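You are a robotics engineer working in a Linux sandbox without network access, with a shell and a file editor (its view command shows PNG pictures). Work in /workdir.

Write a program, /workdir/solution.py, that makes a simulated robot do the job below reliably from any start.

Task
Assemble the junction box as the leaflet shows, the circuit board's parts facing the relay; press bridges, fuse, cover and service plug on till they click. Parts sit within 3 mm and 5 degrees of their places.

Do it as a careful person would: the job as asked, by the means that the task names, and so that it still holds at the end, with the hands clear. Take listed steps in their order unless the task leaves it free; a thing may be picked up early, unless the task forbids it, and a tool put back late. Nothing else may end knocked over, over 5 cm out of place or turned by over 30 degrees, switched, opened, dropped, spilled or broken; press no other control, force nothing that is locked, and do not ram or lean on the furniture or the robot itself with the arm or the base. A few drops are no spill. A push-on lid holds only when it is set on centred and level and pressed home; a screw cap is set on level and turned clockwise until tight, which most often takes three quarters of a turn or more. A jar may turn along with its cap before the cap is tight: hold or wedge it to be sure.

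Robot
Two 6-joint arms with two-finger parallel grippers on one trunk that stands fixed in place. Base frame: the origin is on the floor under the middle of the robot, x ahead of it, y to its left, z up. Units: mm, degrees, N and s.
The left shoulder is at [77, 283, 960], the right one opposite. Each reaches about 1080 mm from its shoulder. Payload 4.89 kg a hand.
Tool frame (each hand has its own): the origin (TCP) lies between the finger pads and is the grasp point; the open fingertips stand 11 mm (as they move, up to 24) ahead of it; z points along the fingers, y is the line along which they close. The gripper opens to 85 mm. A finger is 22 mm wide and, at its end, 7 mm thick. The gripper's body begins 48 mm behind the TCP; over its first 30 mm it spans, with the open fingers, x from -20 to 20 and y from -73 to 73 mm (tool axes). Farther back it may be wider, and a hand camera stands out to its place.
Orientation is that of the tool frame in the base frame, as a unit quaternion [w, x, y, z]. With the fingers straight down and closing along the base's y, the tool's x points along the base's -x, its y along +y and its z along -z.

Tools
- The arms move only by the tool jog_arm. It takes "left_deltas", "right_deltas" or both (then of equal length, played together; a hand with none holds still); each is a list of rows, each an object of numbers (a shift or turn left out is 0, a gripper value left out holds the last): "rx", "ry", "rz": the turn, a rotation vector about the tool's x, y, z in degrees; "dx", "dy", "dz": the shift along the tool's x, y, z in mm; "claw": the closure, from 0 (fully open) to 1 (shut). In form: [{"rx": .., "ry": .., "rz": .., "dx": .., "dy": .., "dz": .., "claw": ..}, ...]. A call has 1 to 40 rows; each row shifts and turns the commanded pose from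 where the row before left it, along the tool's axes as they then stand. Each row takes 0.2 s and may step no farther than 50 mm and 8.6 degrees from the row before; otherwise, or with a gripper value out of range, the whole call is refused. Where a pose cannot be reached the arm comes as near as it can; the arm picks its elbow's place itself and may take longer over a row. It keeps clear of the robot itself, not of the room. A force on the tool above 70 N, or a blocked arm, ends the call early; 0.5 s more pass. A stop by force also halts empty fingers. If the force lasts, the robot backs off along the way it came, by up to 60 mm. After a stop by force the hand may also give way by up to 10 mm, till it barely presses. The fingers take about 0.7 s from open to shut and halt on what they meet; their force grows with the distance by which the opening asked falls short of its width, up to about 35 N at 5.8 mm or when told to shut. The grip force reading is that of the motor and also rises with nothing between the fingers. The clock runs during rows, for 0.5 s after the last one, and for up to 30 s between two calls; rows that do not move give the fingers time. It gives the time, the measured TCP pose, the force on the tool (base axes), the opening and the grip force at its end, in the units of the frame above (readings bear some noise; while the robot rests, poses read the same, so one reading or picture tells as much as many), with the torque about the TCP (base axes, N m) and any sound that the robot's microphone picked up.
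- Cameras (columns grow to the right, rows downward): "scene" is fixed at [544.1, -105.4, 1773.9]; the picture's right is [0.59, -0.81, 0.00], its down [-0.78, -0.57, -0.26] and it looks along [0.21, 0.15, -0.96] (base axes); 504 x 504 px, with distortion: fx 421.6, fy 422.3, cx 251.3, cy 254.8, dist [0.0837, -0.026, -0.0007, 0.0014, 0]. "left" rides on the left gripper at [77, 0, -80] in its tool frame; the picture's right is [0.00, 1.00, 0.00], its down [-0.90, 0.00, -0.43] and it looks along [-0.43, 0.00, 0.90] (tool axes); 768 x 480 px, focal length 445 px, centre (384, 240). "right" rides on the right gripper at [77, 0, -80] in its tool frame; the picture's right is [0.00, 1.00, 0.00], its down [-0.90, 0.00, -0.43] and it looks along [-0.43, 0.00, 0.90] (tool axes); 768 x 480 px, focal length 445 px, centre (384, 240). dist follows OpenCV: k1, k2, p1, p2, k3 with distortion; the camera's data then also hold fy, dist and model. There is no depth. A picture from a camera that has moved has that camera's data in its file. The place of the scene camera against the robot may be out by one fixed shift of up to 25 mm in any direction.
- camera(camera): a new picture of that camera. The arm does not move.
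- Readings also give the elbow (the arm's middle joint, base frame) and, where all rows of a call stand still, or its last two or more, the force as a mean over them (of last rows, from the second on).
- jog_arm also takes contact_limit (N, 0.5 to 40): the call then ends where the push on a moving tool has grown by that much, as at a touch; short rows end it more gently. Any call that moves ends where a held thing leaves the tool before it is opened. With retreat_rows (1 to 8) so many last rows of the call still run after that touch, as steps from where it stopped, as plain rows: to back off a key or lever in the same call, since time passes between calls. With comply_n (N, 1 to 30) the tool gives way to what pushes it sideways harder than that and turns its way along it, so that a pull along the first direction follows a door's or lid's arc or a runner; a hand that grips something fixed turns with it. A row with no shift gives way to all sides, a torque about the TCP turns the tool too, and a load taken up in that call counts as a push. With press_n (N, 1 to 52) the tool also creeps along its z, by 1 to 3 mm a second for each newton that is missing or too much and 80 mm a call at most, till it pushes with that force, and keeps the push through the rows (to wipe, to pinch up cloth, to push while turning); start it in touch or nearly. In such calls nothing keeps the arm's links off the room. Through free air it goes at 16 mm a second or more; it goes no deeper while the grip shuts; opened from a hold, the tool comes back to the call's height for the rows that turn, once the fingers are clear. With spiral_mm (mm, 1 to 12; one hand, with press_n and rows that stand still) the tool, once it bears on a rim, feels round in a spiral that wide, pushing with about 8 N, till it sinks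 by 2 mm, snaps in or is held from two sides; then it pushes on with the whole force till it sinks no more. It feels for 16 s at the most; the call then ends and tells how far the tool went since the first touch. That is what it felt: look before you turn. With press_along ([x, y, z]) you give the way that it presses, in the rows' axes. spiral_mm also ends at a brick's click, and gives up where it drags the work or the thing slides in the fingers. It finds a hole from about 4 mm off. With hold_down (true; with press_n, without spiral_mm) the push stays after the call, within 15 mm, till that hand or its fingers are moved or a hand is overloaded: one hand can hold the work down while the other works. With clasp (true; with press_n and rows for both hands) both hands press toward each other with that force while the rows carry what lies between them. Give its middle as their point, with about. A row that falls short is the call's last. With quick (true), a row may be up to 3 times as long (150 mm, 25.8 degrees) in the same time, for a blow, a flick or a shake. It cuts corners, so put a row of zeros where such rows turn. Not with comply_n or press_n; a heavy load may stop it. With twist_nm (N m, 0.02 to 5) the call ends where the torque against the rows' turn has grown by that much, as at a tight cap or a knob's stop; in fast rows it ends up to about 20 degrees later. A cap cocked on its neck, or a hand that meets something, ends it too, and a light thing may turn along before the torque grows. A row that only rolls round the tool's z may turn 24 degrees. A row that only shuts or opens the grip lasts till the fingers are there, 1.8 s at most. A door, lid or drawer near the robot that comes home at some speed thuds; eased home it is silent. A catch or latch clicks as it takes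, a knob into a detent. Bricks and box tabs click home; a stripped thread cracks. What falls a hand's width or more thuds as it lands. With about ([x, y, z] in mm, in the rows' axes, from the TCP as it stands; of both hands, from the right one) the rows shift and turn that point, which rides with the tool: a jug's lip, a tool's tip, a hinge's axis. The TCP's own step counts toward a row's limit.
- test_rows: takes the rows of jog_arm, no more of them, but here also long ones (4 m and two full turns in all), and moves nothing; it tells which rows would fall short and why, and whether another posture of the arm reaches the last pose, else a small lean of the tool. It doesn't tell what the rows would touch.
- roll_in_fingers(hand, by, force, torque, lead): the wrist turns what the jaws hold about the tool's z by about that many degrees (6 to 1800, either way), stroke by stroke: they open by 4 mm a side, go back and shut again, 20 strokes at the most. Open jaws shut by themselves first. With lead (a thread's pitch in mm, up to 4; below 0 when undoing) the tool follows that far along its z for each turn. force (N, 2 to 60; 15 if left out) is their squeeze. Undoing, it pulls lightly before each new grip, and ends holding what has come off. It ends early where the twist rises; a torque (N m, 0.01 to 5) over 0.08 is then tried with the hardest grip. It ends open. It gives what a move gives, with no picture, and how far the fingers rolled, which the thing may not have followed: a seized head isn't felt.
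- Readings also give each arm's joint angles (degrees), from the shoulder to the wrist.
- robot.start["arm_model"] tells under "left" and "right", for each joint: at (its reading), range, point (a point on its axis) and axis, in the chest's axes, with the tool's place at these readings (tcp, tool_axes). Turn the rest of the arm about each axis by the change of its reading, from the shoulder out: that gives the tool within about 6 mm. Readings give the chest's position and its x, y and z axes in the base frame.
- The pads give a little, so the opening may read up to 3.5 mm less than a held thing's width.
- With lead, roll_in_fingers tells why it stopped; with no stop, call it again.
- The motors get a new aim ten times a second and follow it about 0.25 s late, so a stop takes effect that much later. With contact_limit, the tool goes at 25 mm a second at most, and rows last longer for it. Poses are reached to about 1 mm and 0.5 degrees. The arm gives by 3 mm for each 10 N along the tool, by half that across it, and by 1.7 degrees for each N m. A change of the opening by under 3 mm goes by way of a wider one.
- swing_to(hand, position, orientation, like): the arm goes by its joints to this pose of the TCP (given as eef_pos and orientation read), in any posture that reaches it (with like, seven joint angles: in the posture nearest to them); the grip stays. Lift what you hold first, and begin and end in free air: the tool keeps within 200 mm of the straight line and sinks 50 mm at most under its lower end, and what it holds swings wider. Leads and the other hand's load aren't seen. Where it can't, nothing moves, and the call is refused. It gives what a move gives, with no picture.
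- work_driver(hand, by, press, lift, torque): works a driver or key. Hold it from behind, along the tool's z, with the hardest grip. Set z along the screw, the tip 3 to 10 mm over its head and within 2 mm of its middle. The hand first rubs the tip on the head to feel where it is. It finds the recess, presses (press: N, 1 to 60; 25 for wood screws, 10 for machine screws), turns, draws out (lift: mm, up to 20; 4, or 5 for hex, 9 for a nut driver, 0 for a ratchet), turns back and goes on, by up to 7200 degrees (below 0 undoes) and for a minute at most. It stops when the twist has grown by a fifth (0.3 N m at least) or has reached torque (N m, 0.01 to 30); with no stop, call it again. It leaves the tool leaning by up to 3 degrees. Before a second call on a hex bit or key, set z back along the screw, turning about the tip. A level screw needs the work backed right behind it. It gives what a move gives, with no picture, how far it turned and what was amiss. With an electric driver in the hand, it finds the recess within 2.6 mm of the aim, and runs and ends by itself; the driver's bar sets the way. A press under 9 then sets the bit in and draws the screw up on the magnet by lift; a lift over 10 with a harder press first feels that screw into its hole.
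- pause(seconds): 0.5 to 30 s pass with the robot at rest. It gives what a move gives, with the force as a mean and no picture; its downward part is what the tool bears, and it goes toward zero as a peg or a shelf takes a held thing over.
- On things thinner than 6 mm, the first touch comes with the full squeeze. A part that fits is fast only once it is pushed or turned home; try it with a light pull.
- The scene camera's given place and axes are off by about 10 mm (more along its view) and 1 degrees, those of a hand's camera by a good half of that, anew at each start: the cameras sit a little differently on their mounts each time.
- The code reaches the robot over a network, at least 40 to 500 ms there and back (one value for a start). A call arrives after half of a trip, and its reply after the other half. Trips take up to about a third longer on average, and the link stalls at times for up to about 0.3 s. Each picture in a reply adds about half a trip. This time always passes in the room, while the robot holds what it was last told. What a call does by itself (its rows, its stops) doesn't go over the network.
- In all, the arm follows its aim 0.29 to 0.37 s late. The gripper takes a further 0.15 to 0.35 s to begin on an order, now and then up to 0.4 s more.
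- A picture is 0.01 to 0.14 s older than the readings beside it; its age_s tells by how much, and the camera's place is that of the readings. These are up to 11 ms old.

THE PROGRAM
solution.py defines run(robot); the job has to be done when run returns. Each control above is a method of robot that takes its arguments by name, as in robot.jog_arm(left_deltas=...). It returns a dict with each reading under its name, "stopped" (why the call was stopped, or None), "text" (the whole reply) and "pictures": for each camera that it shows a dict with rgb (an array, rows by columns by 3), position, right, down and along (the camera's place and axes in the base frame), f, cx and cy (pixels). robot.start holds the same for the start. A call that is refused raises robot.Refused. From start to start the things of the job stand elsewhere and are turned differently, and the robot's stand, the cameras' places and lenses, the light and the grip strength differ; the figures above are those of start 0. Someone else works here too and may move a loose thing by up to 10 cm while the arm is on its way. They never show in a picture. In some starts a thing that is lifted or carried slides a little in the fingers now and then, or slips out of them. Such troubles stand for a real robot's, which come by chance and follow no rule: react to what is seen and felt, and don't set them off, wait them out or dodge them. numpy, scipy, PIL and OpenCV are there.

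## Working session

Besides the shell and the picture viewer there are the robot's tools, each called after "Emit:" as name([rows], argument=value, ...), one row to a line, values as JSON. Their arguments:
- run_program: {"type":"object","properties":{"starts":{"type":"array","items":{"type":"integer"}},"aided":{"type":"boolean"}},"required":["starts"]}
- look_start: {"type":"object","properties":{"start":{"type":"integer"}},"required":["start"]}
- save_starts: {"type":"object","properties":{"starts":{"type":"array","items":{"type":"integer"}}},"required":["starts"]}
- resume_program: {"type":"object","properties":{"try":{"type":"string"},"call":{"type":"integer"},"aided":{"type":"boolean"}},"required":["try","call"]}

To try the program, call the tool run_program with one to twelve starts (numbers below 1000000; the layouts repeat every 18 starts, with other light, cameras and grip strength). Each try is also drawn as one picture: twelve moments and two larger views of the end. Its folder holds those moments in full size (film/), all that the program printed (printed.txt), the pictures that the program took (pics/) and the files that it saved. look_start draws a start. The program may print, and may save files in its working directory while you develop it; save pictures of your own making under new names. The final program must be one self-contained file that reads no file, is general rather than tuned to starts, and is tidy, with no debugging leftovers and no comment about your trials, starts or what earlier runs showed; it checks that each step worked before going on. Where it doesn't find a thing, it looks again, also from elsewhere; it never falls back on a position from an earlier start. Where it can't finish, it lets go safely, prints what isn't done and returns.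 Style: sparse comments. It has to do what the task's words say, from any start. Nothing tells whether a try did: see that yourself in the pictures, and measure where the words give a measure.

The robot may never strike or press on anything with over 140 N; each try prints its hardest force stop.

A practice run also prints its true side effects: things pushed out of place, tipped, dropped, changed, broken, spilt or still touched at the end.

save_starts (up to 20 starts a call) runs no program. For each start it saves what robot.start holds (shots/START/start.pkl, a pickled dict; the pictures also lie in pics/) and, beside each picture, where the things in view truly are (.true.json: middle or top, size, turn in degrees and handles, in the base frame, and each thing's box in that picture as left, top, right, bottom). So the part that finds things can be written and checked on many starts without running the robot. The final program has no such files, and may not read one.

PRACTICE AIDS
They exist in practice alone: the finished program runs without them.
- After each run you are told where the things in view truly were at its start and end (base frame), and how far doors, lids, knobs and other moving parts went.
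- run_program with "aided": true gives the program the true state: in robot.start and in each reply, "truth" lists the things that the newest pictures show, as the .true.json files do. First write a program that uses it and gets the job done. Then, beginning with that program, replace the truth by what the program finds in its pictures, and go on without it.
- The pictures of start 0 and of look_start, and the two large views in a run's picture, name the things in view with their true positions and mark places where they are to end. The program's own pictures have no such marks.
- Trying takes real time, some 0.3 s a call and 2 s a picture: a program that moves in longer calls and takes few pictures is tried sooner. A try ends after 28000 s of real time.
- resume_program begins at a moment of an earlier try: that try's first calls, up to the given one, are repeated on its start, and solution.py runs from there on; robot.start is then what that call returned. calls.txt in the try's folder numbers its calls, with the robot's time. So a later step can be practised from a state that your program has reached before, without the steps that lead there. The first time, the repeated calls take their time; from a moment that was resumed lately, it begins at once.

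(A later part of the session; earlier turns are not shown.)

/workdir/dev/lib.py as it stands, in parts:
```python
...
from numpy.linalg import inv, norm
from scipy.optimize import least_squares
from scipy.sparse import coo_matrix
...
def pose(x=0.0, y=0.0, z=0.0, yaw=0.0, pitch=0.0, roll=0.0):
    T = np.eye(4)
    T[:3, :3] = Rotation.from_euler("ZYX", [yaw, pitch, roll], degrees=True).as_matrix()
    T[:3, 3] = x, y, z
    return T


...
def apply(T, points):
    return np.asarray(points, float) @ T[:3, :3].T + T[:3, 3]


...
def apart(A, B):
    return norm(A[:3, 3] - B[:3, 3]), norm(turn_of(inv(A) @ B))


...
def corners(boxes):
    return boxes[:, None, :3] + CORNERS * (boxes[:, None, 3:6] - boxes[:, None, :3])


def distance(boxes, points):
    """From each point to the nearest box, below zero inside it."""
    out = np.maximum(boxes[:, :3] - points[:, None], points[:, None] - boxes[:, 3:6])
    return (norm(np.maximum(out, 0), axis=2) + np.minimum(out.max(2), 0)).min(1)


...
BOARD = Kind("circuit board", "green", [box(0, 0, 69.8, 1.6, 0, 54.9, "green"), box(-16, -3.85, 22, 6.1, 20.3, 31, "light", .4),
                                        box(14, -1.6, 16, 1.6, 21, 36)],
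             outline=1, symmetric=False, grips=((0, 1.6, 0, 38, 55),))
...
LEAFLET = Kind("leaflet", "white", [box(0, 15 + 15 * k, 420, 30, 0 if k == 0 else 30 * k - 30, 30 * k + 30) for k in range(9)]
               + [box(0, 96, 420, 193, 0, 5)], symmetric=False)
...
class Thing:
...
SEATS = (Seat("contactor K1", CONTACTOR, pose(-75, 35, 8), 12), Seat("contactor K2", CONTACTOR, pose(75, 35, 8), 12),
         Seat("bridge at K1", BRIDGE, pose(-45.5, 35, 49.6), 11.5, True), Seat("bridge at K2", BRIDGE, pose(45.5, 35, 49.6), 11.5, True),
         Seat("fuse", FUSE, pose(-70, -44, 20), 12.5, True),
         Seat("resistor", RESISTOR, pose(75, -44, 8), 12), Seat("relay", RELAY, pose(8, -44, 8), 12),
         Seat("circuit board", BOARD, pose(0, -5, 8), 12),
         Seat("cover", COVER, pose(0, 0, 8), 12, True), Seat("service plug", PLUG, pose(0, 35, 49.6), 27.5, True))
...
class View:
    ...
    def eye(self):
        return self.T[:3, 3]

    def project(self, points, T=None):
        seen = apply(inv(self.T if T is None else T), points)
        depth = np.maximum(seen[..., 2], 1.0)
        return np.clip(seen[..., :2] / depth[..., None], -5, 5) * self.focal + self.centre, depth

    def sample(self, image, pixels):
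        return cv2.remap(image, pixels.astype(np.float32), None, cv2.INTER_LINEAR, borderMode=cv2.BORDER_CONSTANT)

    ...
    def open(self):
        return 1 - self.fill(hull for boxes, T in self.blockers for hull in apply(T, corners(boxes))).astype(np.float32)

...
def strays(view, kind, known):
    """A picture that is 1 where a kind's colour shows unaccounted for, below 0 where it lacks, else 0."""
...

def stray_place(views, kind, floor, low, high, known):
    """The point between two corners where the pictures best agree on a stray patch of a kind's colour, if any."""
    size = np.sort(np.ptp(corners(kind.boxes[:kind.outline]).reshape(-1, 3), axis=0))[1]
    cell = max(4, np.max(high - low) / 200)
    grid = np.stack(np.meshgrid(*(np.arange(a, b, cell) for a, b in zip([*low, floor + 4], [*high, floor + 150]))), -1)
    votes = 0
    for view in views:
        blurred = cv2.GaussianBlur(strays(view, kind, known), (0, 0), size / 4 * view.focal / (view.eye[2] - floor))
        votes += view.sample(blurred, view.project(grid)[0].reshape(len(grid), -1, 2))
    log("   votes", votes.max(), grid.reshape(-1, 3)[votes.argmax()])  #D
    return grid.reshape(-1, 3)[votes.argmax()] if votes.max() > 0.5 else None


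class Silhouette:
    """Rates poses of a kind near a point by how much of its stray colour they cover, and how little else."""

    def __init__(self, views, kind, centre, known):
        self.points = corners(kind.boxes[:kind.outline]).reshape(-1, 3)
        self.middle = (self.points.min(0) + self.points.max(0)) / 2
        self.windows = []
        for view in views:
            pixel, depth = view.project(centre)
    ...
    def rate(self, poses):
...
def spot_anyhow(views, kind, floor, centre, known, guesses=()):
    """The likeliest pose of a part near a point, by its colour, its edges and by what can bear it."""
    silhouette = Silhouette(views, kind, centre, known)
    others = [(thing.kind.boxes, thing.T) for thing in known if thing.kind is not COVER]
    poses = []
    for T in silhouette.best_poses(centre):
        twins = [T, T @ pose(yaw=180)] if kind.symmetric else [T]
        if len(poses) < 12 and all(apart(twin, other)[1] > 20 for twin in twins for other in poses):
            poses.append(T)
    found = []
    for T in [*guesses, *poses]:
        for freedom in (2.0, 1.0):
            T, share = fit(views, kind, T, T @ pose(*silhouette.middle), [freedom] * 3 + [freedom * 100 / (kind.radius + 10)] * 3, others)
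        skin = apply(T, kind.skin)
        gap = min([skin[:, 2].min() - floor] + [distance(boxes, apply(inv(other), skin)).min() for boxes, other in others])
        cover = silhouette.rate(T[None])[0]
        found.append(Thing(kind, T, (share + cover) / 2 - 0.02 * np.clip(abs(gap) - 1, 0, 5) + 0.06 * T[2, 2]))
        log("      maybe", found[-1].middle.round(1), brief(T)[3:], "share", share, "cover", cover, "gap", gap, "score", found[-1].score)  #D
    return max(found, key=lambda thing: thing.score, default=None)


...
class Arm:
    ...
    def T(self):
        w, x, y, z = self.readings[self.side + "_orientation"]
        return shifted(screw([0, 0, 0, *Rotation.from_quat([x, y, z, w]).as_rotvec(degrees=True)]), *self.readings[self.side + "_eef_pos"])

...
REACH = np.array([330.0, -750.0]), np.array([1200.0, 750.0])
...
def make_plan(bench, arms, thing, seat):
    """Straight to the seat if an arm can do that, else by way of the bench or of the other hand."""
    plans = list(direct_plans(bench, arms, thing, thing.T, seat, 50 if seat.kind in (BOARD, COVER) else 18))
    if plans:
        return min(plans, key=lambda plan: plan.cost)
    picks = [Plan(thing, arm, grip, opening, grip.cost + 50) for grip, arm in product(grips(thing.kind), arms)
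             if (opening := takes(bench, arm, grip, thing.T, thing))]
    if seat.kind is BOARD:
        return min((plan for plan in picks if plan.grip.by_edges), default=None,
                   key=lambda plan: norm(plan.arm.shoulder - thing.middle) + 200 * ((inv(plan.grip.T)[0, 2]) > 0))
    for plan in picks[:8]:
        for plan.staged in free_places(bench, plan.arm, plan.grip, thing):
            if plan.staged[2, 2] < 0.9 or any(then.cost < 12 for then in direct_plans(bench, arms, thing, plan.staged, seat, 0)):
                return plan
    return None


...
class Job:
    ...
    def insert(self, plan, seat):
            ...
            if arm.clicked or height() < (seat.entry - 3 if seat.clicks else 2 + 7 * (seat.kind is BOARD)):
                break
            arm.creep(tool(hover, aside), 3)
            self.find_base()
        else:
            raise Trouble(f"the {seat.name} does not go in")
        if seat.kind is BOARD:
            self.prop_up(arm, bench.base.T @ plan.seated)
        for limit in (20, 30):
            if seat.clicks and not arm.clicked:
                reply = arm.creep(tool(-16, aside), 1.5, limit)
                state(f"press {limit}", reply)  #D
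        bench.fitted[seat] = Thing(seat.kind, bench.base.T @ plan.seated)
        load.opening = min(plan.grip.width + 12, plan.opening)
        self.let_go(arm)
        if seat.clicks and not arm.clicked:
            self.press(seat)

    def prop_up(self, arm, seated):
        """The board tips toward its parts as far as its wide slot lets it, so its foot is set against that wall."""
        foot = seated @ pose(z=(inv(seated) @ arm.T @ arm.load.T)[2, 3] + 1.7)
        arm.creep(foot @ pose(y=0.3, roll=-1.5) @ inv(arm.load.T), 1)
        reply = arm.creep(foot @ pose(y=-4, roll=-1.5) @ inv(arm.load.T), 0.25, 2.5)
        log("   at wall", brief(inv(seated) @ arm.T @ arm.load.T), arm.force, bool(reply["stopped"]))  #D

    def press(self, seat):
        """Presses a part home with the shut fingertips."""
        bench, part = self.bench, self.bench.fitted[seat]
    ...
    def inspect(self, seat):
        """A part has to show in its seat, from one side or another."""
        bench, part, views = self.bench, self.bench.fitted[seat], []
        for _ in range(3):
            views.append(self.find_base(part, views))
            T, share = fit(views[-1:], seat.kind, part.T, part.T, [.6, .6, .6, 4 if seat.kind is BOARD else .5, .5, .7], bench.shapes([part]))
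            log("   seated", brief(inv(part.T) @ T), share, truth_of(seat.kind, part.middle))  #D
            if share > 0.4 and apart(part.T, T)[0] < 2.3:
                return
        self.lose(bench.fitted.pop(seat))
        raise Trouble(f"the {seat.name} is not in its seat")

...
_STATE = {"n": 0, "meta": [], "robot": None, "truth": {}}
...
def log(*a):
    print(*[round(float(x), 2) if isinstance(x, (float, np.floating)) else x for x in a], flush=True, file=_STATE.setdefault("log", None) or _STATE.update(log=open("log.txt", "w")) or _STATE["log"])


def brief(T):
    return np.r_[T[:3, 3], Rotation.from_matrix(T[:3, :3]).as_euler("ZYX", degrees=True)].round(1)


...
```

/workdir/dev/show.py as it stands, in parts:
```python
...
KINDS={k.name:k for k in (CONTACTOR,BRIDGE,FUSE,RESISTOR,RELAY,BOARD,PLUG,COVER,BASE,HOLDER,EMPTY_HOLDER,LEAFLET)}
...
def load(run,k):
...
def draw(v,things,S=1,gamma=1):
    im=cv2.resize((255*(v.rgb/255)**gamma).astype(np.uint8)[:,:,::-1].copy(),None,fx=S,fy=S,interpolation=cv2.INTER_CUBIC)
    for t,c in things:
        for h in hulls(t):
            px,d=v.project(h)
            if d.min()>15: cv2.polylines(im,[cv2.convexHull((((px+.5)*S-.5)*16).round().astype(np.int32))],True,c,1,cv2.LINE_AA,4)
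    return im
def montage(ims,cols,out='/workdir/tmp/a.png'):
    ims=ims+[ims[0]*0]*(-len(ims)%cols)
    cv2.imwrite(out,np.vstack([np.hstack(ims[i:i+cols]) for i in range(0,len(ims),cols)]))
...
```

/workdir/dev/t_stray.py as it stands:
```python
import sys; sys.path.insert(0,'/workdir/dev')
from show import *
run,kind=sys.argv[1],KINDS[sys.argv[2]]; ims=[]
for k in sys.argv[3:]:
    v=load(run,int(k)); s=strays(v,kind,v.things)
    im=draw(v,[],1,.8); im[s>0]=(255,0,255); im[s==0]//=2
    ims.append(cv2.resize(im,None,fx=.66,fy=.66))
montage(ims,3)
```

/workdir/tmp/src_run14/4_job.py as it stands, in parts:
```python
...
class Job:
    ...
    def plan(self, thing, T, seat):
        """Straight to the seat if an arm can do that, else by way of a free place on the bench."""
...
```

View /workdir/tmp/a.png

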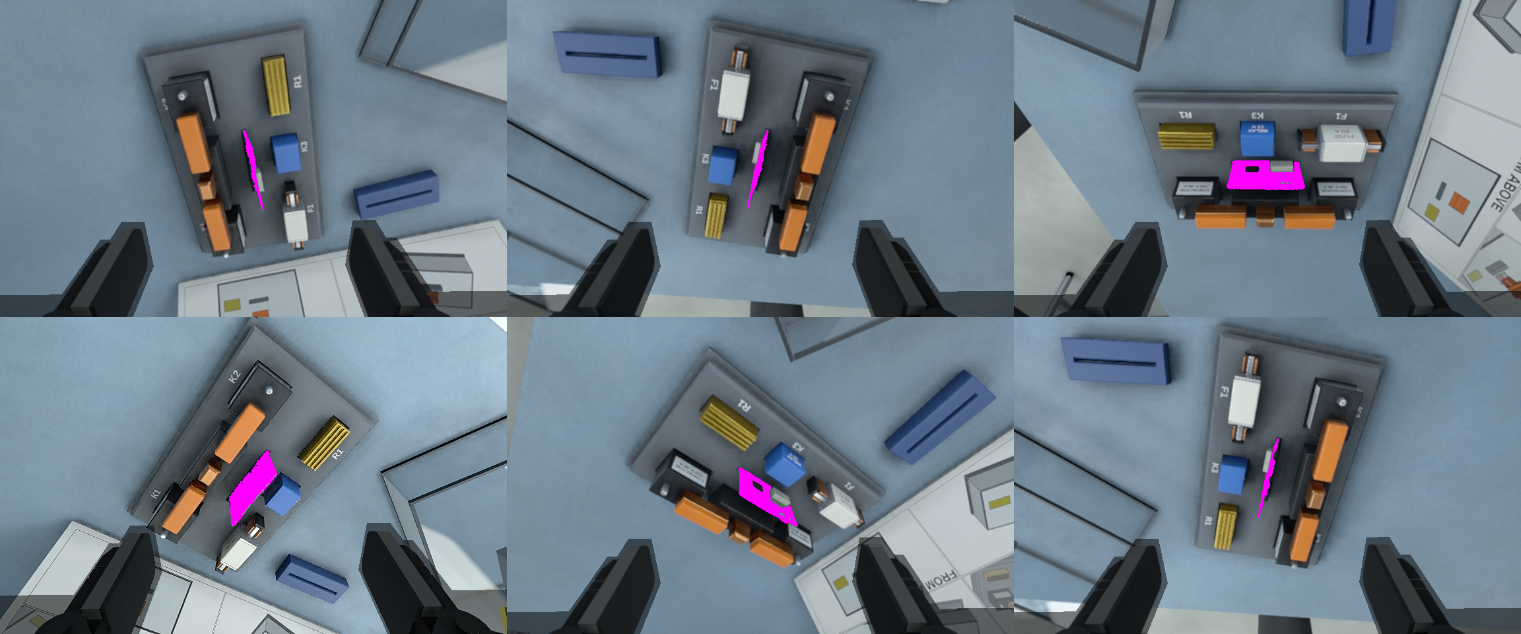

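```bash
cd /workdir && python3 - <<'EOF'
import re
p='/workdir/src/2_vision.py'; s=open(p).read()
a=s.index('def stray_place(');b=s.index('class Silhouette')
s=s[:a]+'''def stray_place(views, kind, floor, low, high, known):
    """The point between two corners round which the pictures best agree on a stray patch of a kind's colour, if any."""
    cell = max(3.5, np.max(high - low) / 200)
    grid = np.stack(np.meshgrid(*(np.arange(a, b, cell) for a, b in zip([*low, floor + 1], [*high, floor + 150]))), -1)
    votes = np.zeros(grid.shape[:3])
    for view in views:
        blurred = cv2.GaussianBlur(strays(view, kind, known), (0, 0), cell / 3 * view.focal / (view.eye[2] - floor))
        votes += view.sample(blurred, view.project(grid)[0].reshape(len(grid), -1, 2)).reshape(votes.shape)
    votes = np.maximum(votes - 1, 0)
    for leaflet in (thing for thing in known if thing.kind is LEAFLET):
        votes[votes > 0] *= distance(LEAFLET.boxes[:-1], apply(inv(leaflet.T), grid[votes > 0])) > 10
    size = np.sort(np.ptp(corners(kind.boxes[:kind.outline]).reshape(-1, 3), axis=0))[1]
    mass = gaussian_filter(votes, size / 3 / cell, mode="constant")
    log("   votes", mass.max(), grid.reshape(-1, 3)[mass.argmax()])  #D
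    return grid.reshape(-1, 3)[mass.argmax()] if mass.max() > 0.03 else None


'''+s[b:]
s=s.replace('''    for T in [*guesses, *poses]:
        for freedom''','''    for k, T in enumerate([*guesses, *poses]):
        for freedom''')
s=s.replace('''        cover = silhouette.rate(T[None])[0]
        found.append(Thing(kind, T, (share + cover) / 2 - 0.02 * np.clip(abs(gap) - 1, 0, 5) + 0.06 * T[2, 2]))''','''        cover = silhouette.rate(T[None])[0]
        found.append(Thing(kind, T, (share + cover) / 2 - 0.02 * np.clip(abs(gap) - 1, 0, 5) * (k >= len(guesses)) + 0.06 * T[2, 2]))''')
open(p,'w').write(s)
p='/workdir/src/1_shapes.py'; s=open(p).read()
s=s.replace("from scipy.optimize","from scipy.ndimage import gaussian_filter\nfrom scipy.optimize")
open(p,'w').write(s)
p='/workdir/src/5_job.py'; s=open(p).read()
s=s.replace('''        if seat.kind is BOARD:
            self.prop_up(arm, bench.base.T @ plan.seated)
        for limit''','''        for limit''')
s=s.replace('''        bench.fitted[seat] = Thing(seat.kind, bench.base.T @ plan.seated)
        load.opening''','''        seated = bench.base.T @ plan.seated
        bench.fitted[seat] = Thing(seat.kind, self.prop_up(arm, seated) if seat.kind is BOARD else seated)
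        load.opening''')
s=s.replace('''bool(reply["stopped"]))  #D

''','''bool(reply["stopped"]))  #D
        return seated @ pose(y=-0.9, roll=1)

''')
s=s.replace("if share > 0.4 and apart(part.T, T)[0] < 2.3:","top = [0, 0, seat.kind.size[2]]\n            if share > 0.4 and norm(apply(T, top) - apply(part.T, top)) < 2.3:")
open(p,'w').write(s)
EOF
python3 dev/build.py lib; cat > dev/t_find.py <<'EOF'
import sys,time; sys.path.insert(0,'/workdir/dev')
from show import *
import lib; lib._STATE['log']=sys.stdout
run,kind=sys.argv[1],KINDS[sys.argv[2]]
V=[load(run,int(k)) for k in sys.argv[3:]]; known=V[-1].things; floor=V[0].meta['floor']
tr=V[-1].meta['truth']; tr=tr['things'] if isinstance(tr,dict) else tr
print([(t['centre'],t['yaw'],t['tilt']) for t in tr if kind.name in t['name']])
v=V[0]; near=v.eye+v.T[:3,2]*(floor+25-v.eye[2])/v.T[2,2]
t=time.time(); c=stray_place(V,kind,floor,*((near[:2]-170,near[:2]+170) if len(V)<8 else REACH),known); print(time.time()-t)
if len(V)<8:
    base=known[0]
    th=spot_anyhow(V,kind,floor,c,known,[base.T@s.T for s in SEATS if s.kind is kind and norm(apply(base.T@s.T,kind.middle)-c)<kind.radius]); print(th.middle,brief(th.T),th.score,time.time()-t)
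    montage([cv2.resize(draw(v,[(th,(0,255,0))],1,.8),None,fx=.66,fy=.66) for v in V],3)
EOF
export OMP_NUM_THREADS=1; python3 dev/t_find.py 15.6 'circuit board' 73 74 75; python3 dev/t_find.py 15.6 'circuit board' 76 77 78 79 80 81 82 83;  python3 dev/t_find.py 16.6 contactor 28 29 30 | grep -v maybe; python3 dev/build.py
```

```text
1889 lines
[([701.0, 120.0, 775.0], 174.0, 9)]
   votes 0.09 [696.09 117.55 783.25]
0.39575839042663574
      maybe [700.9 120.2 773.4] [174.6   3.    8.1] share 0.61 cover 0.65 gap -3.54 score 0.69
      maybe [700.9 116.8 774.6] [-9.9  0.5 -3.7] share 0.31 cover 0.41 gap -1.59 score 0.41
      maybe [700.9 120.2 773.5] [174.5   2.9   8.2] share 0.61 cover 0.65 gap -3.37 score 0.64
      maybe [700.5 113.9 773.1] [ 174.3    0.5 -171.7] share 0.46 cover 0.62 gap -3.14 score 0.44
      maybe [701.1 120.  772.3] [ -5.7  -0.5 171.7] share 0.45 cover 0.62 gap -3.13 score 0.43
      maybe [696.8 118.  786.1] [ -7.8 -32.1  -3.3] share 0.21 cover 0.42 gap -5.22 score 0.28
      maybe [696.6 121.6 785.3] [179.7  32.3   8.6] share 0.23 cover 0.59 gap -5.3 score 0.37
      maybe [696.7 115.9 785.4] [ 179.1   31.6 -172.1] share 0.19 cover 0.57 gap -4.59 score 0.26
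      maybe [698.3 121.7 785.1] [ -0.7 -31.6 171.7] share 0.2 cover 0.58 gap -5.06 score 0.26
[700.93 120.15 773.38] [701.7 113.2 746.7 174.6   3.    8.1] 0.6860569990730345 4.218078136444092
[([701.0, 120.0, 775.0], 174.0, 9)]
   votes 0.52 [697.5  120.   786.25]
0.8254075050354004
[([772.0, 67.0, 774.0], 175.0, 0), ([676.0, -205.0, 766.0], 4.0, 0)]
   votes 0.41 [ 663.79 -212.57  758.86]
0.32915544509887695
[ 675.79 -205.95  766.54] [ 675.8 -206.1  740.     4.    -0.    -0.4] 0.8149960127683014 7.744810581207275
1889 lines
```

Emit:
run_program(starts=[8,9,16,4], aided=true)

```text
start 8: the program ran to its end; ended at 636 s after 238 calls; force stops 0; side effects: none; picture: runs/018_start8/film.png
truly, at the start (base frame, mm): junction box base middle [750.0, -45.0, 775.0], turned -70.0 degrees; black contactor middle [951.0, -160.0, 766.0], turned -10.0 degrees; black contactor middle [808.0, -274.0, 766.0], turned 154.0 degrees; blue relay middle [957.0, -333.0, 757.0], turned 105.0 degrees; gold resistor middle [738.0, -453.0, 754.0], turned -88.0 degrees; green circuit board middle [929.0, 248.0, 771.0], turned -104.0 degrees; white fuse middle [726.0, -272.0, 755.0], turned 53.0 degrees; copper bridge middle [603.0, -136.0, 749.0], turned 81.0 degrees; copper bridge middle [616.0, -251.0, 749.0], turned -62.0 degrees; clear cover middle [775.0, 263.0, 783.0], turned -105.0 degrees; orange service plug middle [622.0, 275.0, 765.0], turned 30.0 degrees
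truly, at the end (base frame, mm): junction box base middle [750.0, -46.0, 775.0], turned -70.0 degrees; black contactor middle [756.0, 36.0, 774.0], turned 110.0 degrees; black contactor middle [748.0, -101.0, 786.0], turned 127.0 degrees; blue relay middle [957.0, -333.0, 757.0], turned 105.0 degrees; gold resistor middle [738.0, -453.0, 754.0], turned -88.0 degrees; green circuit board middle [929.0, 248.0, 771.0], turned -104.0 degrees; white fuse middle [726.0, -272.0, 755.0], turned 53.0 degrees; copper bridge middle [603.0, -136.0, 749.0], turned 81.0 degrees; copper bridge middle [616.0, -251.0, 749.0], turned -62.0 degrees; clear cover middle [775.0, 263.0, 783.0], turned -105.0 degrees; orange service plug middle [622.0, 275.0, 765.0], turned 30.0 degrees
contactor K1: the right arm was stopped: stopped in row 14 (right hand): the held thing left the tool; the commanded pose is now the measured one
contactor K1: no contactor was found
contactor K2: no contactor was found
contactor K2: no contactor was found
contactor K2: no contactor was found
contactor K2: no contactor was found
GAVE UP no contactor was found

start 9: the program ran to its end; ended at 591 s after 257 calls; force stops 0; side effects: none; picture: runs/018_start9/film.png
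truly, at the start (base frame, mm): junction box base middle [692.0, 25.0, 775.0], turned 165.0 degrees; black contactor middle [712.0, -172.0, 766.0], turned -158.0 degrees; black contactor middle [831.0, -187.0, 766.0], turned -125.0 degrees; blue relay middle [516.0, -48.0, 757.0], turned 170.0 degrees; gold resistor middle [500.0, -240.0, 754.0], turned 95.0 degrees; green circuit board middle [805.0, 217.0, 771.0], turned -70.0 degrees; white fuse middle [622.0, 185.0, 755.0], turned 45.0 degrees; copper bridge middle [530.0, -170.0, 749.0], turned -121.0 degrees; copper bridge middle [713.0, -275.0, 749.0], turned -168.0 degrees; clear cover middle [659.0, 387.0, 783.0], turned -100.0 degrees; orange service plug middle [497.0, 66.0, 765.0], turned -85.0 degrees; board holder middle [810.0, 219.0, 748.0], turned -70.0 degrees
truly, at the end (base frame, mm): junction box base middle [691.0, 25.0, 775.0], turned 165.0 degrees; black contactor middle [755.0, -28.0, 774.0], turned 166.0 degrees; black contactor middle [610.0, 11.0, 774.0], turned 166.0 degrees; blue relay middle [694.0, 69.0, 765.0], turned 166.0 degrees; gold resistor middle [630.0, 87.0, 762.0], turned 166.0 degrees; green circuit board middle [694.0, 35.0, 775.0], turned 165.0 degrees; white fuse middle [770.0, 50.0, 775.0], turned -15.0 degrees; copper bridge middle [639.0, 3.0, 800.0], turned 166.0 degrees; copper bridge middle [727.0, -20.0, 800.0], turned 166.0 degrees; clear cover middle [691.0, 25.0, 792.0], turned 165.0 degrees; orange service plug middle [683.0, -9.0, 815.0], turned -14.0 degrees

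start 16: the program ran to its end; ended at 688 s after 273 calls; force stops 0; side effects: none; picture: runs/018_start16/film.png
truly, at the start (base frame, mm): junction box base middle [771.0, -1.0, 775.0], turned -91.0 degrees; black contactor middle [855.0, -211.0, 766.0], turned 24.0 degrees; black contactor middle [768.0, -303.0, 766.0], turned 177.0 degrees; blue relay middle [765.0, -166.0, 757.0], turned 129.0 degrees; gold resistor middle [628.0, -63.0, 754.0], turned 95.0 degrees; green circuit board middle [912.0, 137.0, 771.0], turned -124.0 degrees; white fuse middle [913.0, 15.0, 755.0], turned 97.0 degrees; copper bridge middle [930.0, -289.0, 749.0], turned 81.0 degrees; copper bridge middle [690.0, -208.0, 749.0], turned -148.0 degrees; clear cover middle [765.0, 407.0, 783.0], turned 74.0 degrees; orange service plug middle [833.0, 212.0, 765.0], turned 86.0 degrees; board holder middle [916.0, 134.0, 748.0], turned -124.0 degrees
truly, at the end (base frame, mm): junction box base middle [771.0, -1.0, 775.0], turned -91.0 degrees; black contactor middle [807.0, 74.0, 774.0], turned 89.0 degrees; black contactor middle [844.0, -320.0, 766.0], turned 175.0 degrees; blue relay middle [765.0, -166.0, 757.0], turned 129.0 degrees; gold resistor middle [628.0, -63.0, 754.0], turned 95.0 degrees; green circuit board middle [912.0, 137.0, 771.0], turned -124.0 degrees; white fuse middle [913.0, 15.0, 755.0], turned 97.0 degrees; copper bridge middle [930.0, -289.0, 749.0], turned 81.0 degrees; copper bridge middle [690.0, -208.0, 749.0], turned -148.0 degrees; clear cover middle [765.0, 407.0, 783.0], turned 74.0 degrees; orange service plug middle [833.0, 212.0, 765.0], turned 86.0 degrees
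contactor K1: the contactor is not where it was
contactor K1: no contactor was found
contactor K2: no contactor was found
contactor K2: no contactor was found
contactor K2: no contactor was found
contactor K2: no contactor was found
GAVE UP no contactor was found

start 4: the program ran to its end; ended at 629 s after 264 calls; force stops 0; side effects: none; picture: runs/018_start4/film.png
truly, at the start (base frame, mm): junction box base middle [810.0, 118.0, 775.0], turned -93.0 degrees; black contactor middle [783.0, -278.0, 766.0], turned 145.0 degrees; black contactor middle [942.0, -30.0, 766.0], turned 93.0 degrees; blue relay middle [741.0, -177.0, 757.0], turned -89.0 degrees; gold resistor middle [801.0, -349.0, 754.0], turned -28.0 degrees; green circuit board middle [927.0, 321.0, 771.0], turned -52.0 degrees; white fuse middle [810.0, -92.0, 755.0], turned 109.0 degrees; copper bridge middle [910.0, -188.0, 749.0], turned 108.0 degrees; copper bridge middle [706.0, -108.0, 749.0], turned -145.0 degrees; clear cover middle [721.0, 425.0, 783.0], turned -98.0 degrees; orange service plug middle [626.0, 184.0, 765.0], turned 91.0 degrees; board holder middle [931.0, 324.0, 748.0], turned -52.0 degrees
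truly, at the end (base frame, mm): junction box base middle [821.0, 165.0, 775.0], turned -94.0 degrees; black contactor middle [860.0, 237.0, 774.0], turned 87.0 degrees; black contactor middle [851.0, 88.0, 774.0], turned 86.0 degrees; blue relay middle [741.0, -177.0, 757.0], turned -89.0 degrees; gold resistor middle [801.0, -349.0, 754.0], turned -28.0 degrees; green circuit board middle [927.0, 321.0, 771.0], turned -52.0 degrees; white fuse middle [810.0, -92.0, 755.0], turned 109.0 degrees; copper bridge middle [752.0, 11.0, 748.0], turned 84.0 degrees; copper bridge middle [859.0, 208.0, 800.0], turned -94.0 degrees; clear cover middle [721.0, 432.0, 783.0], turned -97.0 degrees; orange service plug middle [626.0, 184.0, 765.0], turned 91.0 degrees
bridge at K1: the left arm was stopped: stopped in row 10 (left hand): the held thing left the tool; the commanded pose is now the measured one
bridge at K1: the left arm was stopped: stopped in row 15 (left hand): the held thing left the tool; the commanded pose is now the measured one
bridge at K2: the left arm was stopped: stopped in row 9 (left hand): the held thing left the tool; the commanded pose is now the measured one
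bridge at K2: the bridge can't be gripped where it lies
bridge at K2: the bridge can't be gripped where it lies
bridge at K2: the bridge can't be gripped where it lies
GAVE UP the bridge can't be gripped where it lies
```

```bash
cd /workdir && for s in 8 16; do echo "== $s"; sed -n '14,$p' runs/018_start$s/log.txt | cut -c1-190 | awk '/maybe/{n++; if(n>3) next} !/maybe/{n=0} {print}' | grep -v measured | tr -s ' ' | paste -sd'\n' | sed ':a;N;$!ba;s/\]\n \[look/] [look/g' | head -44; done
```

```text
== 8
 [look 13 at 92.6] [look 14 at 97.2] [look 15 at 101.6] [look 16 at 110.2] [look 17 at 114.6]
calibration 10 47 [ 6.12 3.01 8.77 0.12 -0.48 -0.26 -0.25 -3.29 -2.26 -0.89 -0.44 0.37 0.19 6.38 -0.08 0.29] rms 0.37
 thing base [750.1 -46. 739.9 -69.7 0. 0. ] 0.77
 thing cover [ 774.8 261.6 739.9 -105. 0. 0. ] 0.86
 thing leaflet [1002. 54. 739.9 -92. 0. 0. ] 0.81
 thing service plug [621.5 273.9 739.9 30.1 0. 0. ] 0.95
 thing board holder [933.2 245.6 739.9 75.9 0. 0. ] 0.91
 thing contactor [ 952. -161.2 739.9 169.9 0. 0. ] 0.95
 thing bridge [ 603.7 -136.9 739.9 80.6 0. 0. ] 0.94
 thing resistor [ 737.6 -453.7 739.9 92.6 0. 0. ] 0.89
 thing bridge [ 616.4 -251.5 739.9 118. 0. 0. ] 0.88
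 thing contactor [ 808.4 -275. 739.9 154.2 0. 0. ] 0.94
 thing relay [ 956.9 -334.6 739.9 104.1 0. 0. ] 0.92
 thing fuse [ 726. -273.2 739.9 52.9 0. 0. ] 0.8
contactor K1 right grip 0 direct [ 808.4 -275. 739.9 154.2 0. 0. ] [look 18 at 152.3] [look 19 at 159.7]
 gap 36.2 force [-0.9 -1. 1.9] off [ 0. -0.2 -0.1 0.1 0.2 0.1] [look 20 at 166.2]
 lifted None 36.2 [-0.7 0.9 -0.7] [look 21 at 169.1]
 hold 0.0 0.96 [0.96] TRUE [-0.3 0.3 0. ] tilt 0
 [look 22 at 182.9]
 base [ 0.2 -0.1 0. -0. 0. 0. ] 5
 [look 23 at 185.9] [look 24 at 192.8] [look 25 at 197.6]
 votes 0.44 [754.17 -83.54 761.92]
 maybe [ 752.3 -105.8 763.4] [-116.2 -50.5 -19. ] share 0.23 cover 0.27 gap -13.18 score 0.18
 maybe [ 747.3 -109.7 756.1] [ 63.3 52.2 -163.8] share 0.27 cover 0.28 gap -13.15 score 0.14
 maybe [ 747.9 -112. 764.1] [ 45. -35.2 14.1] share 0.27 cover 0.27 gap -13.06 score 0.22
 made out (array([ 747.92, -111.99, 764.11]), array([753.9, -97. , 743.1, 45. , -35.2, 14.1]), np.float64(0.21868333256503492)) TRUE [([951.0, -160.0, 766.0], -10.0, 0), ([748.0, -100.0
 [look 26 at 211.1] [look 27 at 214.4] [look 28 at 218.2] [look 29 at 221.6] [look 30 at 228.9] [look 31 at 232.4] [look 32 at 236.2] [look 33 at 239.6]
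 votes 0.74 [ 735. -127.5 763.42] [look 34 at 243.7] [look 35 at 250.6] [look 36 at 255.3]
 votes 0.29 [ 740. -133. 754.92]
 maybe [ 739.8 -122.1 751.9] [-131. -59.5 179.5] share 0.24 cover 0.32 gap -14.68 score 0.15
 maybe [ 745.8 -113.4 757.8] [45.5 59.1 -6.7] share 0.17 cover 0.31 gap -15.55 score 0.17
 maybe [ 745.8 -120. 761.8] [ 52.9 -26.4 1.5] share 0.15 cover 0.35 gap -12.06 score 0.2
 made out (array([ 751.53, -109.7 , 765.27]), array([ 736.6, -122.7, 747.6, -162.5, -45.8, 17.2]), np.float64(0.22480490983939264)) TRUE [([951.0, -160.0, 766.0], -10.0, 0), ([748.0, 
TROUBLE no contactor was found
contactor K1 right grip 8 direct [ 952. -161.2 739.9 169.9 0. 0. ] [look 37 at 263.3] [look 38 at 269.9]
 gap 36.1 force [ 0.3 0. -0.2] off [ 0.2 0.2 -0.6 0. -0.1 0. ] [look 39 at 276.4]
 lifted None 36.1 [ 0.4 -1.2 -2.2] [look 40 at 279.3]
 hold 0.0 0.95 [0.95] TRUE [-0.4 0.4 -0.2] tilt 0
 [look 41 at 287.5]
 hold 0.0 0.82 [0.82] TRUE [0.2 0.6 0.4] tilt 0
 hover base [ 0. 0.1 0. -0. 0. 0. ] 1
 down [-0.4 -0.6 -0.2 0.1 0. 0. ] [-2.6 0. 4.6] 36.1 None
 [look 42 at 307.2]
 base [ 0.2 -0.1 0. -0. 0. 0. ] 4
== 16
 [look 13 at 81.5] [look 14 at 85.5] [look 15 at 89.3] [look 16 at 97.3] [look 17 at 101.1]
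calibration 10 48 [ 0.7 0.87 -2.98 -0.43 -0.24 -0.08 -3.17 2.36 12.16 -0.66 -0.25 -0.45 3.86 2.41 -0.12 -1.21] rms 0.36
 thing base [770.4 -0.9 739.9 -91.2 0. 0. ] 0.82
 thing cover [764.4 407.5 739.9 73.5 0. 0. ] 0.81
 thing leaflet [999. 21. 739.9 -88. 0. 0. ] 0.9
 thing service plug [832.4 211.8 739.9 86.2 0. 0. ] 0.95
 thing board holder [916. 132.6 739.9 55.4 0. 0. ] 0.92
 thing relay [ 763.9 -167.6 739.9 128.1 0. 0. ] 0.96
 thing fuse [912.8 14.3 739.9 96.6 0. 0. ] 0.82
 thing resistor [628.2 -64.5 739.9 94.3 0. 0. ] 0.83
 thing contactor [ 766.4 -302.8 739.9 -2.6 0. 0. ] 0.91
 thing contactor [ 853.8 -211.9 739.9 24.8 0. 0. ] 0.9
 thing bridge [ 929. -289.8 739.9 81.6 0. 0. ] 0.86
 thing bridge [ 688.7 -209.1 739.9 32.3 0. 0. ] 0.85
contactor K1 right grip 0 direct [ 766.4 -302.8 739.9 -2.6 0. 0. ] [look 18 at 140.3] [look 19 at 146.6]
TROUBLE the contactor is not where it was
 [look 20 at 154.0]
 base [ 0.4 -0.4 0. -0. 0. 0. ] 5
 [look 21 at 157.5] [look 22 at 162.8] [look 23 at 171.2]
 votes 0.12 [ 828.08 -325.76 758.38] [look 24 at 176.7] [look 25 at 182.0] [look 26 at 190.5]
 votes 0.11 [ 824.58 -322.26 758.38]
 maybe [ 837.6 -323.6 748.8] [145.7 -29.1 176.1] share 0.31 cover 0.05 gap -21.61 score 0.03
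 maybe [ 842.1 -327.3 759.6] [-32.8 28.3 8.7] share 0.26 cover 0.07 gap -16.18 score 0.12
 maybe [ 835.1 -322. 755.8] [-43.2 -62.9 10.1] share 0.25 cover 0.07 gap -17.02 score 0.09
 made out (array([ 842.08, -327.26, 759.59]), array([ 833.8, -317.2, 736.5, -32.8, 28.3, 8.7]), np.float64(0.12031883974154095)) TRUE [([855.0, -211.0, 766.0], 24.0, 0), ([844.0, -
 [look 27 at 202.9] [look 28 at 205.7] [look 29 at 208.9] [look 30 at 211.7] [look 31 at 218.2] [look 32 at 221.0] [look 33 at 224.2] [look 34 at 227.0]
 votes 0.1 [727.5 -52.5 755.88] [look 35 at 230.5] [look 36 at 235.8] [look 37 at 246.2]
 votes 0.12 [809.5 92.5 754.88] [look 38 at 251.0] [look 39 at 256.2] [look 40 at 266.8]
 votes 0.03 [799. 85.5 761.88]
TROUBLE no contactor was found
contactor K1 right grip 0 direct [ 855.4 -211.5 739.9 23.9 0. 0. ] [look 41 at 271.2] [look 42 at 276.6]
 gap 36.0 force [-0.8 -0.7 0.5] off [-0.1 -1.1 -1. -0.1 0.1 0.1] [look 43 at 282.2]
 lifted None 36.0 [-0.3 -0.4 -1.2] [look 44 at 284.4]
 hold 0.0 0.98 [0.98] TRUE [ 0. 0.4 -0.2] tilt 0
 [look 45 at 290.1]
 hold 0.0 0.81 [0.81] TRUE [ 1.1 0.9 -0.1] tilt 0
 hover base [ 0. -0.1 0. 0. 0. 0. ] 1
 down [ 1. -0.6 0. 0.2 -0.1 0.1] [-1.2 -1.4 2.9] 36.0 None
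 [look 46 at 308.4]
 base [-0.2 0.3 0. 0. 0. 0. ] 3
 seated [ 0.5 -0.2 -0.4 -0. 0.2 0.4] 0.75 TRUE [ 0.2 0.9 -0.4] tilt 0
 [look 47 at 312.6]
 base [ 0.3 -0.1 0. -0. 0. 0. ] 4
 [look 48 at 315.0] [look 49 at 324.4] [look 50 at 334.5]
```

```bash
cd /workdir && cat > dev/lg.sh <<'EOF'
#!/bin/bash
# lg.sh RUN.start [from-regex] [lines]
r=${1%%.*}; s=${1##*.}
sed -n "/${2:-calibration}/,\$p" /workdir/runs/$(printf %03d $r)_start$s/log.txt | cut -c1-190 | awk '/maybe/{n++; if(n>'${M:-0}') next} !/maybe/{n=0} {print}' | grep -v "${X:-measured}" | tr -s ' ' | sed -E 's/ \[look ([0-9]+) at ([0-9.]+)\]/#\1/' | sed ':a;N;$!ba;s/\(#[0-9]*\)\n/\1 /g' | head -${3:-60}
EOF
chmod +x dev/lg.sh; dev/lg.sh 18.4 '^bridge at K1' 70
```

```text
bridge at K1 left grip 0 direct [ 705.4 -108. 740. 36.7 0. 0. ]
#43 #44  gap 16.3 force [ 0.1 -0.2 0.3] off [ 0.1 -0.2 0.1 0.1 0. -0. ]
#45  lifted None 16.3 [ 0.4 -0.1 -0.5]
#46  hold 0.0 0.92 [0.92] TRUE [ 0.1 -0.1 0.1] tilt 0
#47  base [ 0.2 0. 0. -0. 0. 0. ] 3
#48 #49 #50  votes 1.43 [734.4 2.87 751.5 ]
#51 #52 #53  votes 1.45 [734.4 2.87 751.5 ]
 made out (array([732.95, -0.62, 749.04]), array([ 733.2, -0.6, 739.3, -115.7, 0.5, 1.2]), np.float64(0.9744679366955504)) TRUE [([910.0, -188.0, 749.0], 108.0, 0), ([733.0, -1.0
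bridge at K1 left grip 0 direct [ 733. -0.7 740. -115.7 0. 0. ]
#54 #55  gap 15.8 force [0.8 0. 0. ] off [-0.2 -0.8 0.2 -0.1 0.1 -0.2]
#56  lifted None 15.8 [ 0.1 -0.5 -0.2]
#57  hold 0.0 0.92 [0.92] TRUE [-0.1 -0.2 -0.6] tilt 0
#58  base [ 0.1 -0.1 0. 0. 0. 0. ] 3
#59 #60 #61  votes 1.57 [784.74 110.83 769. ]
 made out (array([786.84, 120.06, 769.29]), array([787.2, 119.9, 759.6, 76.2, 0.6, -2.2]), np.float64(0.9509897707026951)) TRUE [([910.0, -188.0, 749.0], 108.0, 0), ([787.0, 120.0, 769
bridge at K1 left grip 0 direct [787.2 119.9 759.6 76.2 0.6 -2.2]
#62 #63  gap 16.0 force [-0.1 -0.7 0.3] off [-0.3 0.3 -0.3 -0.1 0.1 0. ]
#64  lifted None 16.0 [-1.1 -0.3 -0.7]
#65  hold -0.5 0.63 [0.62] TRUE [ 0.7 -0.2 0.2] tilt 1
#66  hold 0.0 0.65 [0.65] TRUE [0.5 0.2 0.6] tilt 1
 hover base [-0.2 0.2 0. -0. 0. 0. ] 3
 down [ 0.3 0.2 0.1 0.1 0.3 -0.2] [-2.5 2.8 6.3] 16.0 snap
#67  base [0.3 0. 0. 0.1 0. 0. ] 5
 seated [-0.2 0.5 0.1 -0. -0. -0.1] 0.51 TRUE [-0. -0.1 0.7] tilt 0
bridge at K2 right grip 0 staged [ 909.8 -188.8 740. 107.7 0. 0. ]
#68 #69  gap 15.9 force [ 0.6 -0.3 0. ] off [-0.3 0.7 -0.3 -0.1 0.2 0.1]
#70  lifted None 15.9 [ 0.3 0. -0.2]
#71  hold 0.0 0.9 [0.9] TRUE [1.1 1.1 0. ] tilt 0
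#72  hold 0.0 0.91 [0.91] TRUE [0.7 1.2 0.1] tilt 0
 set down [ 0.3 0.8 -0.2 0.2 -0.1 0.2]
bridge at K2 left grip 0 direct [720. -40. 740. 107.7 0. 0. ]
#73 #74  gap 16.0 force [-0.8 -0.1 0.2] off [-0.4 -0.6 -0.1 -0.1 -0.2 0. ]
#75  lifted None 16.0 [-0.4 0.8 -0.5]
#76  hold 0.0 0.92 [0.92] TRUE [-0.1 -0.2 -0.3] tilt 0
#77  base [ 0. -0.5 0. -0. 0. 0. ] 3
#78 #79 #80  votes 1.53 [751.08 11.38 751.5 ]
#81 #82 #83  votes 1.56 [751.08 7.88 751.5 ]
 made out (array([751.75, 11.13, 747.85]), array([742.1, 12.1, 748.3, -95.8, -0.9, -92.5]), np.float64(0.8898702115051779)) TRUE [([752.0, 11.0, 748.0], 84.0, 90), ([859.0, 208.0, 800.0
TROUBLE the bridge can't be gripped where it lies
#84  base [ 0.6 0.5 0. -0.1 0. 0. ] 3
#85 #86 #87  votes 1.57 [753.25 16.13 751.5 ]
 made out (array([751.69, 10.77, 748.19]), array([742. , 11.7, 748.5, -95.8, -0.9, -91.6]), np.float64(0.9110329697650147)) TRUE [([752.0, 11.0, 748.0], 84.0, 90), ([859.0, 208.0, 800.0
TROUBLE the bridge can't be gripped where it lies
#88  base [-0.1 0. 0. -0. 0. 0. ] 3
#89 #90 #91  votes 1.57 [753.19 15.77 751.5 ]
 made out (array([751.66, 10.71, 748.44]), array([742. , 11.8, 748.8, -96.2, 0.1, -92. ]), np.float64(0.9205437451556334)) TRUE [([752.0, 11.0, 748.0], 84.0, 90), ([859.0, 208.0, 800.0
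TROUBLE the bridge can't be gripped where it lies
```

```bash
cd /workdir && python3 - <<'EOF'
import pickle
meta=pickle.load(open('/workdir/runs/018_start4/meta.pkl','rb')); last=None
for k,m in enumerate(meta):
    tr=m['truth']; tr=tr['things'] if isinstance(tr,dict) else tr
    for t in tr:
        if 'base' in t['name'] and (last is None or max(abs(a-b) for a,b in zip(t['centre'],last))>1.5): last=t['centre']; print(k,m['side'],m['clock'],last,m['tool'][:3,3].round())
EOF
dev/lg.sh 18.4 calibration 32 | tail -20; python3 dev/t_stray.py 18.16 contactor 24 25 26; cp tmp/a.png tmp/b.png; python3 dev/t_stray.py 18.8 contactor 23 24 25; python3 -c "
import cv2,numpy as np
cv2.imwrite('/workdir/tmp/a.png',np.vstack([cv2.imread('/workdir/tmp/b.png'),cv2.imread('/workdir/tmp/a.png')]))"
```

```text
0 left 9.3 [810.0, 118.0, 775.0] [ 605.  390. 1059.]
25 left 200.3 [844.0, 164.0, 775.0] [848. 190. 826.]
26 left 205.3 [821.0, 165.0, 775.0] [785. 124. 901.]
 thing resistor [ 800.3 -350.3 740. 151.5 0. 0. ] 0.89
contactor K1 right grip 0 staged [ 782. -279.5 740. 144.9 0. 0. ]
#16 #17  gap 35.8 force [-0.3 -0.2 0. ] off [-0.1 0.2 0.3 0.2 0.3 -0.1]
#18  lifted None 35.8 [ 0. -0.6 -2.5]
#19  hold 0.0 0.99 [0.99] TRUE [0.5 1.4 0.1] tilt 0
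#20  hold 0.0 0.98 [0.98] TRUE [0.6 1. 0.2] tilt 0
 set down [-0.3 -0.1 -0.2 0.2 -0.1 0. ]
contactor K1 left grip 0 direct [ 640. -200. 740. 144.9 0. 0. ]
#21 #22  gap 36.1 force [ 0.3 -0.1 -0.5] off [-0.4 -0.1 0.3 0.1 0.2 0.1]
#23  lifted None 5.6 [-0.2 -0.4 3.3]
#24  hold 0.0 0.0 [0.] TRUE [ 0. 0.4 -27.1] tilt 0
#25  hold 2.5 0.01 [0.] TRUE [ 0.9 0.3 -27.2] tilt 0
 hover base None 1
#26  base [-48.4 8. 0. -0.4 0. 0. ] 5
#27  hold 23.5 0.12 [0.01] TRUE [ 0.4 0.6 -26.3] tilt 0
 down [ 0. -0.3 26.8 0.1 0.1 -0.2] [-0.5 0.2 -1. ] 5.6 6 (left hand): the force on the tool cha None
#28  hold 23.5 0.37 [0.01] TRUE [ 0. 0.4 -27. ] tilt 0
#29  base [ 0. -0.1 0. 0.1 0. 0. ] 5
#30  hold 2.5 0.83 [0.17] TRUE [ 0.5 -0.2 -2.7] tilt 0
 hover base [ 0.1 -0.1 0. -0. 0. 0. ] 2
```

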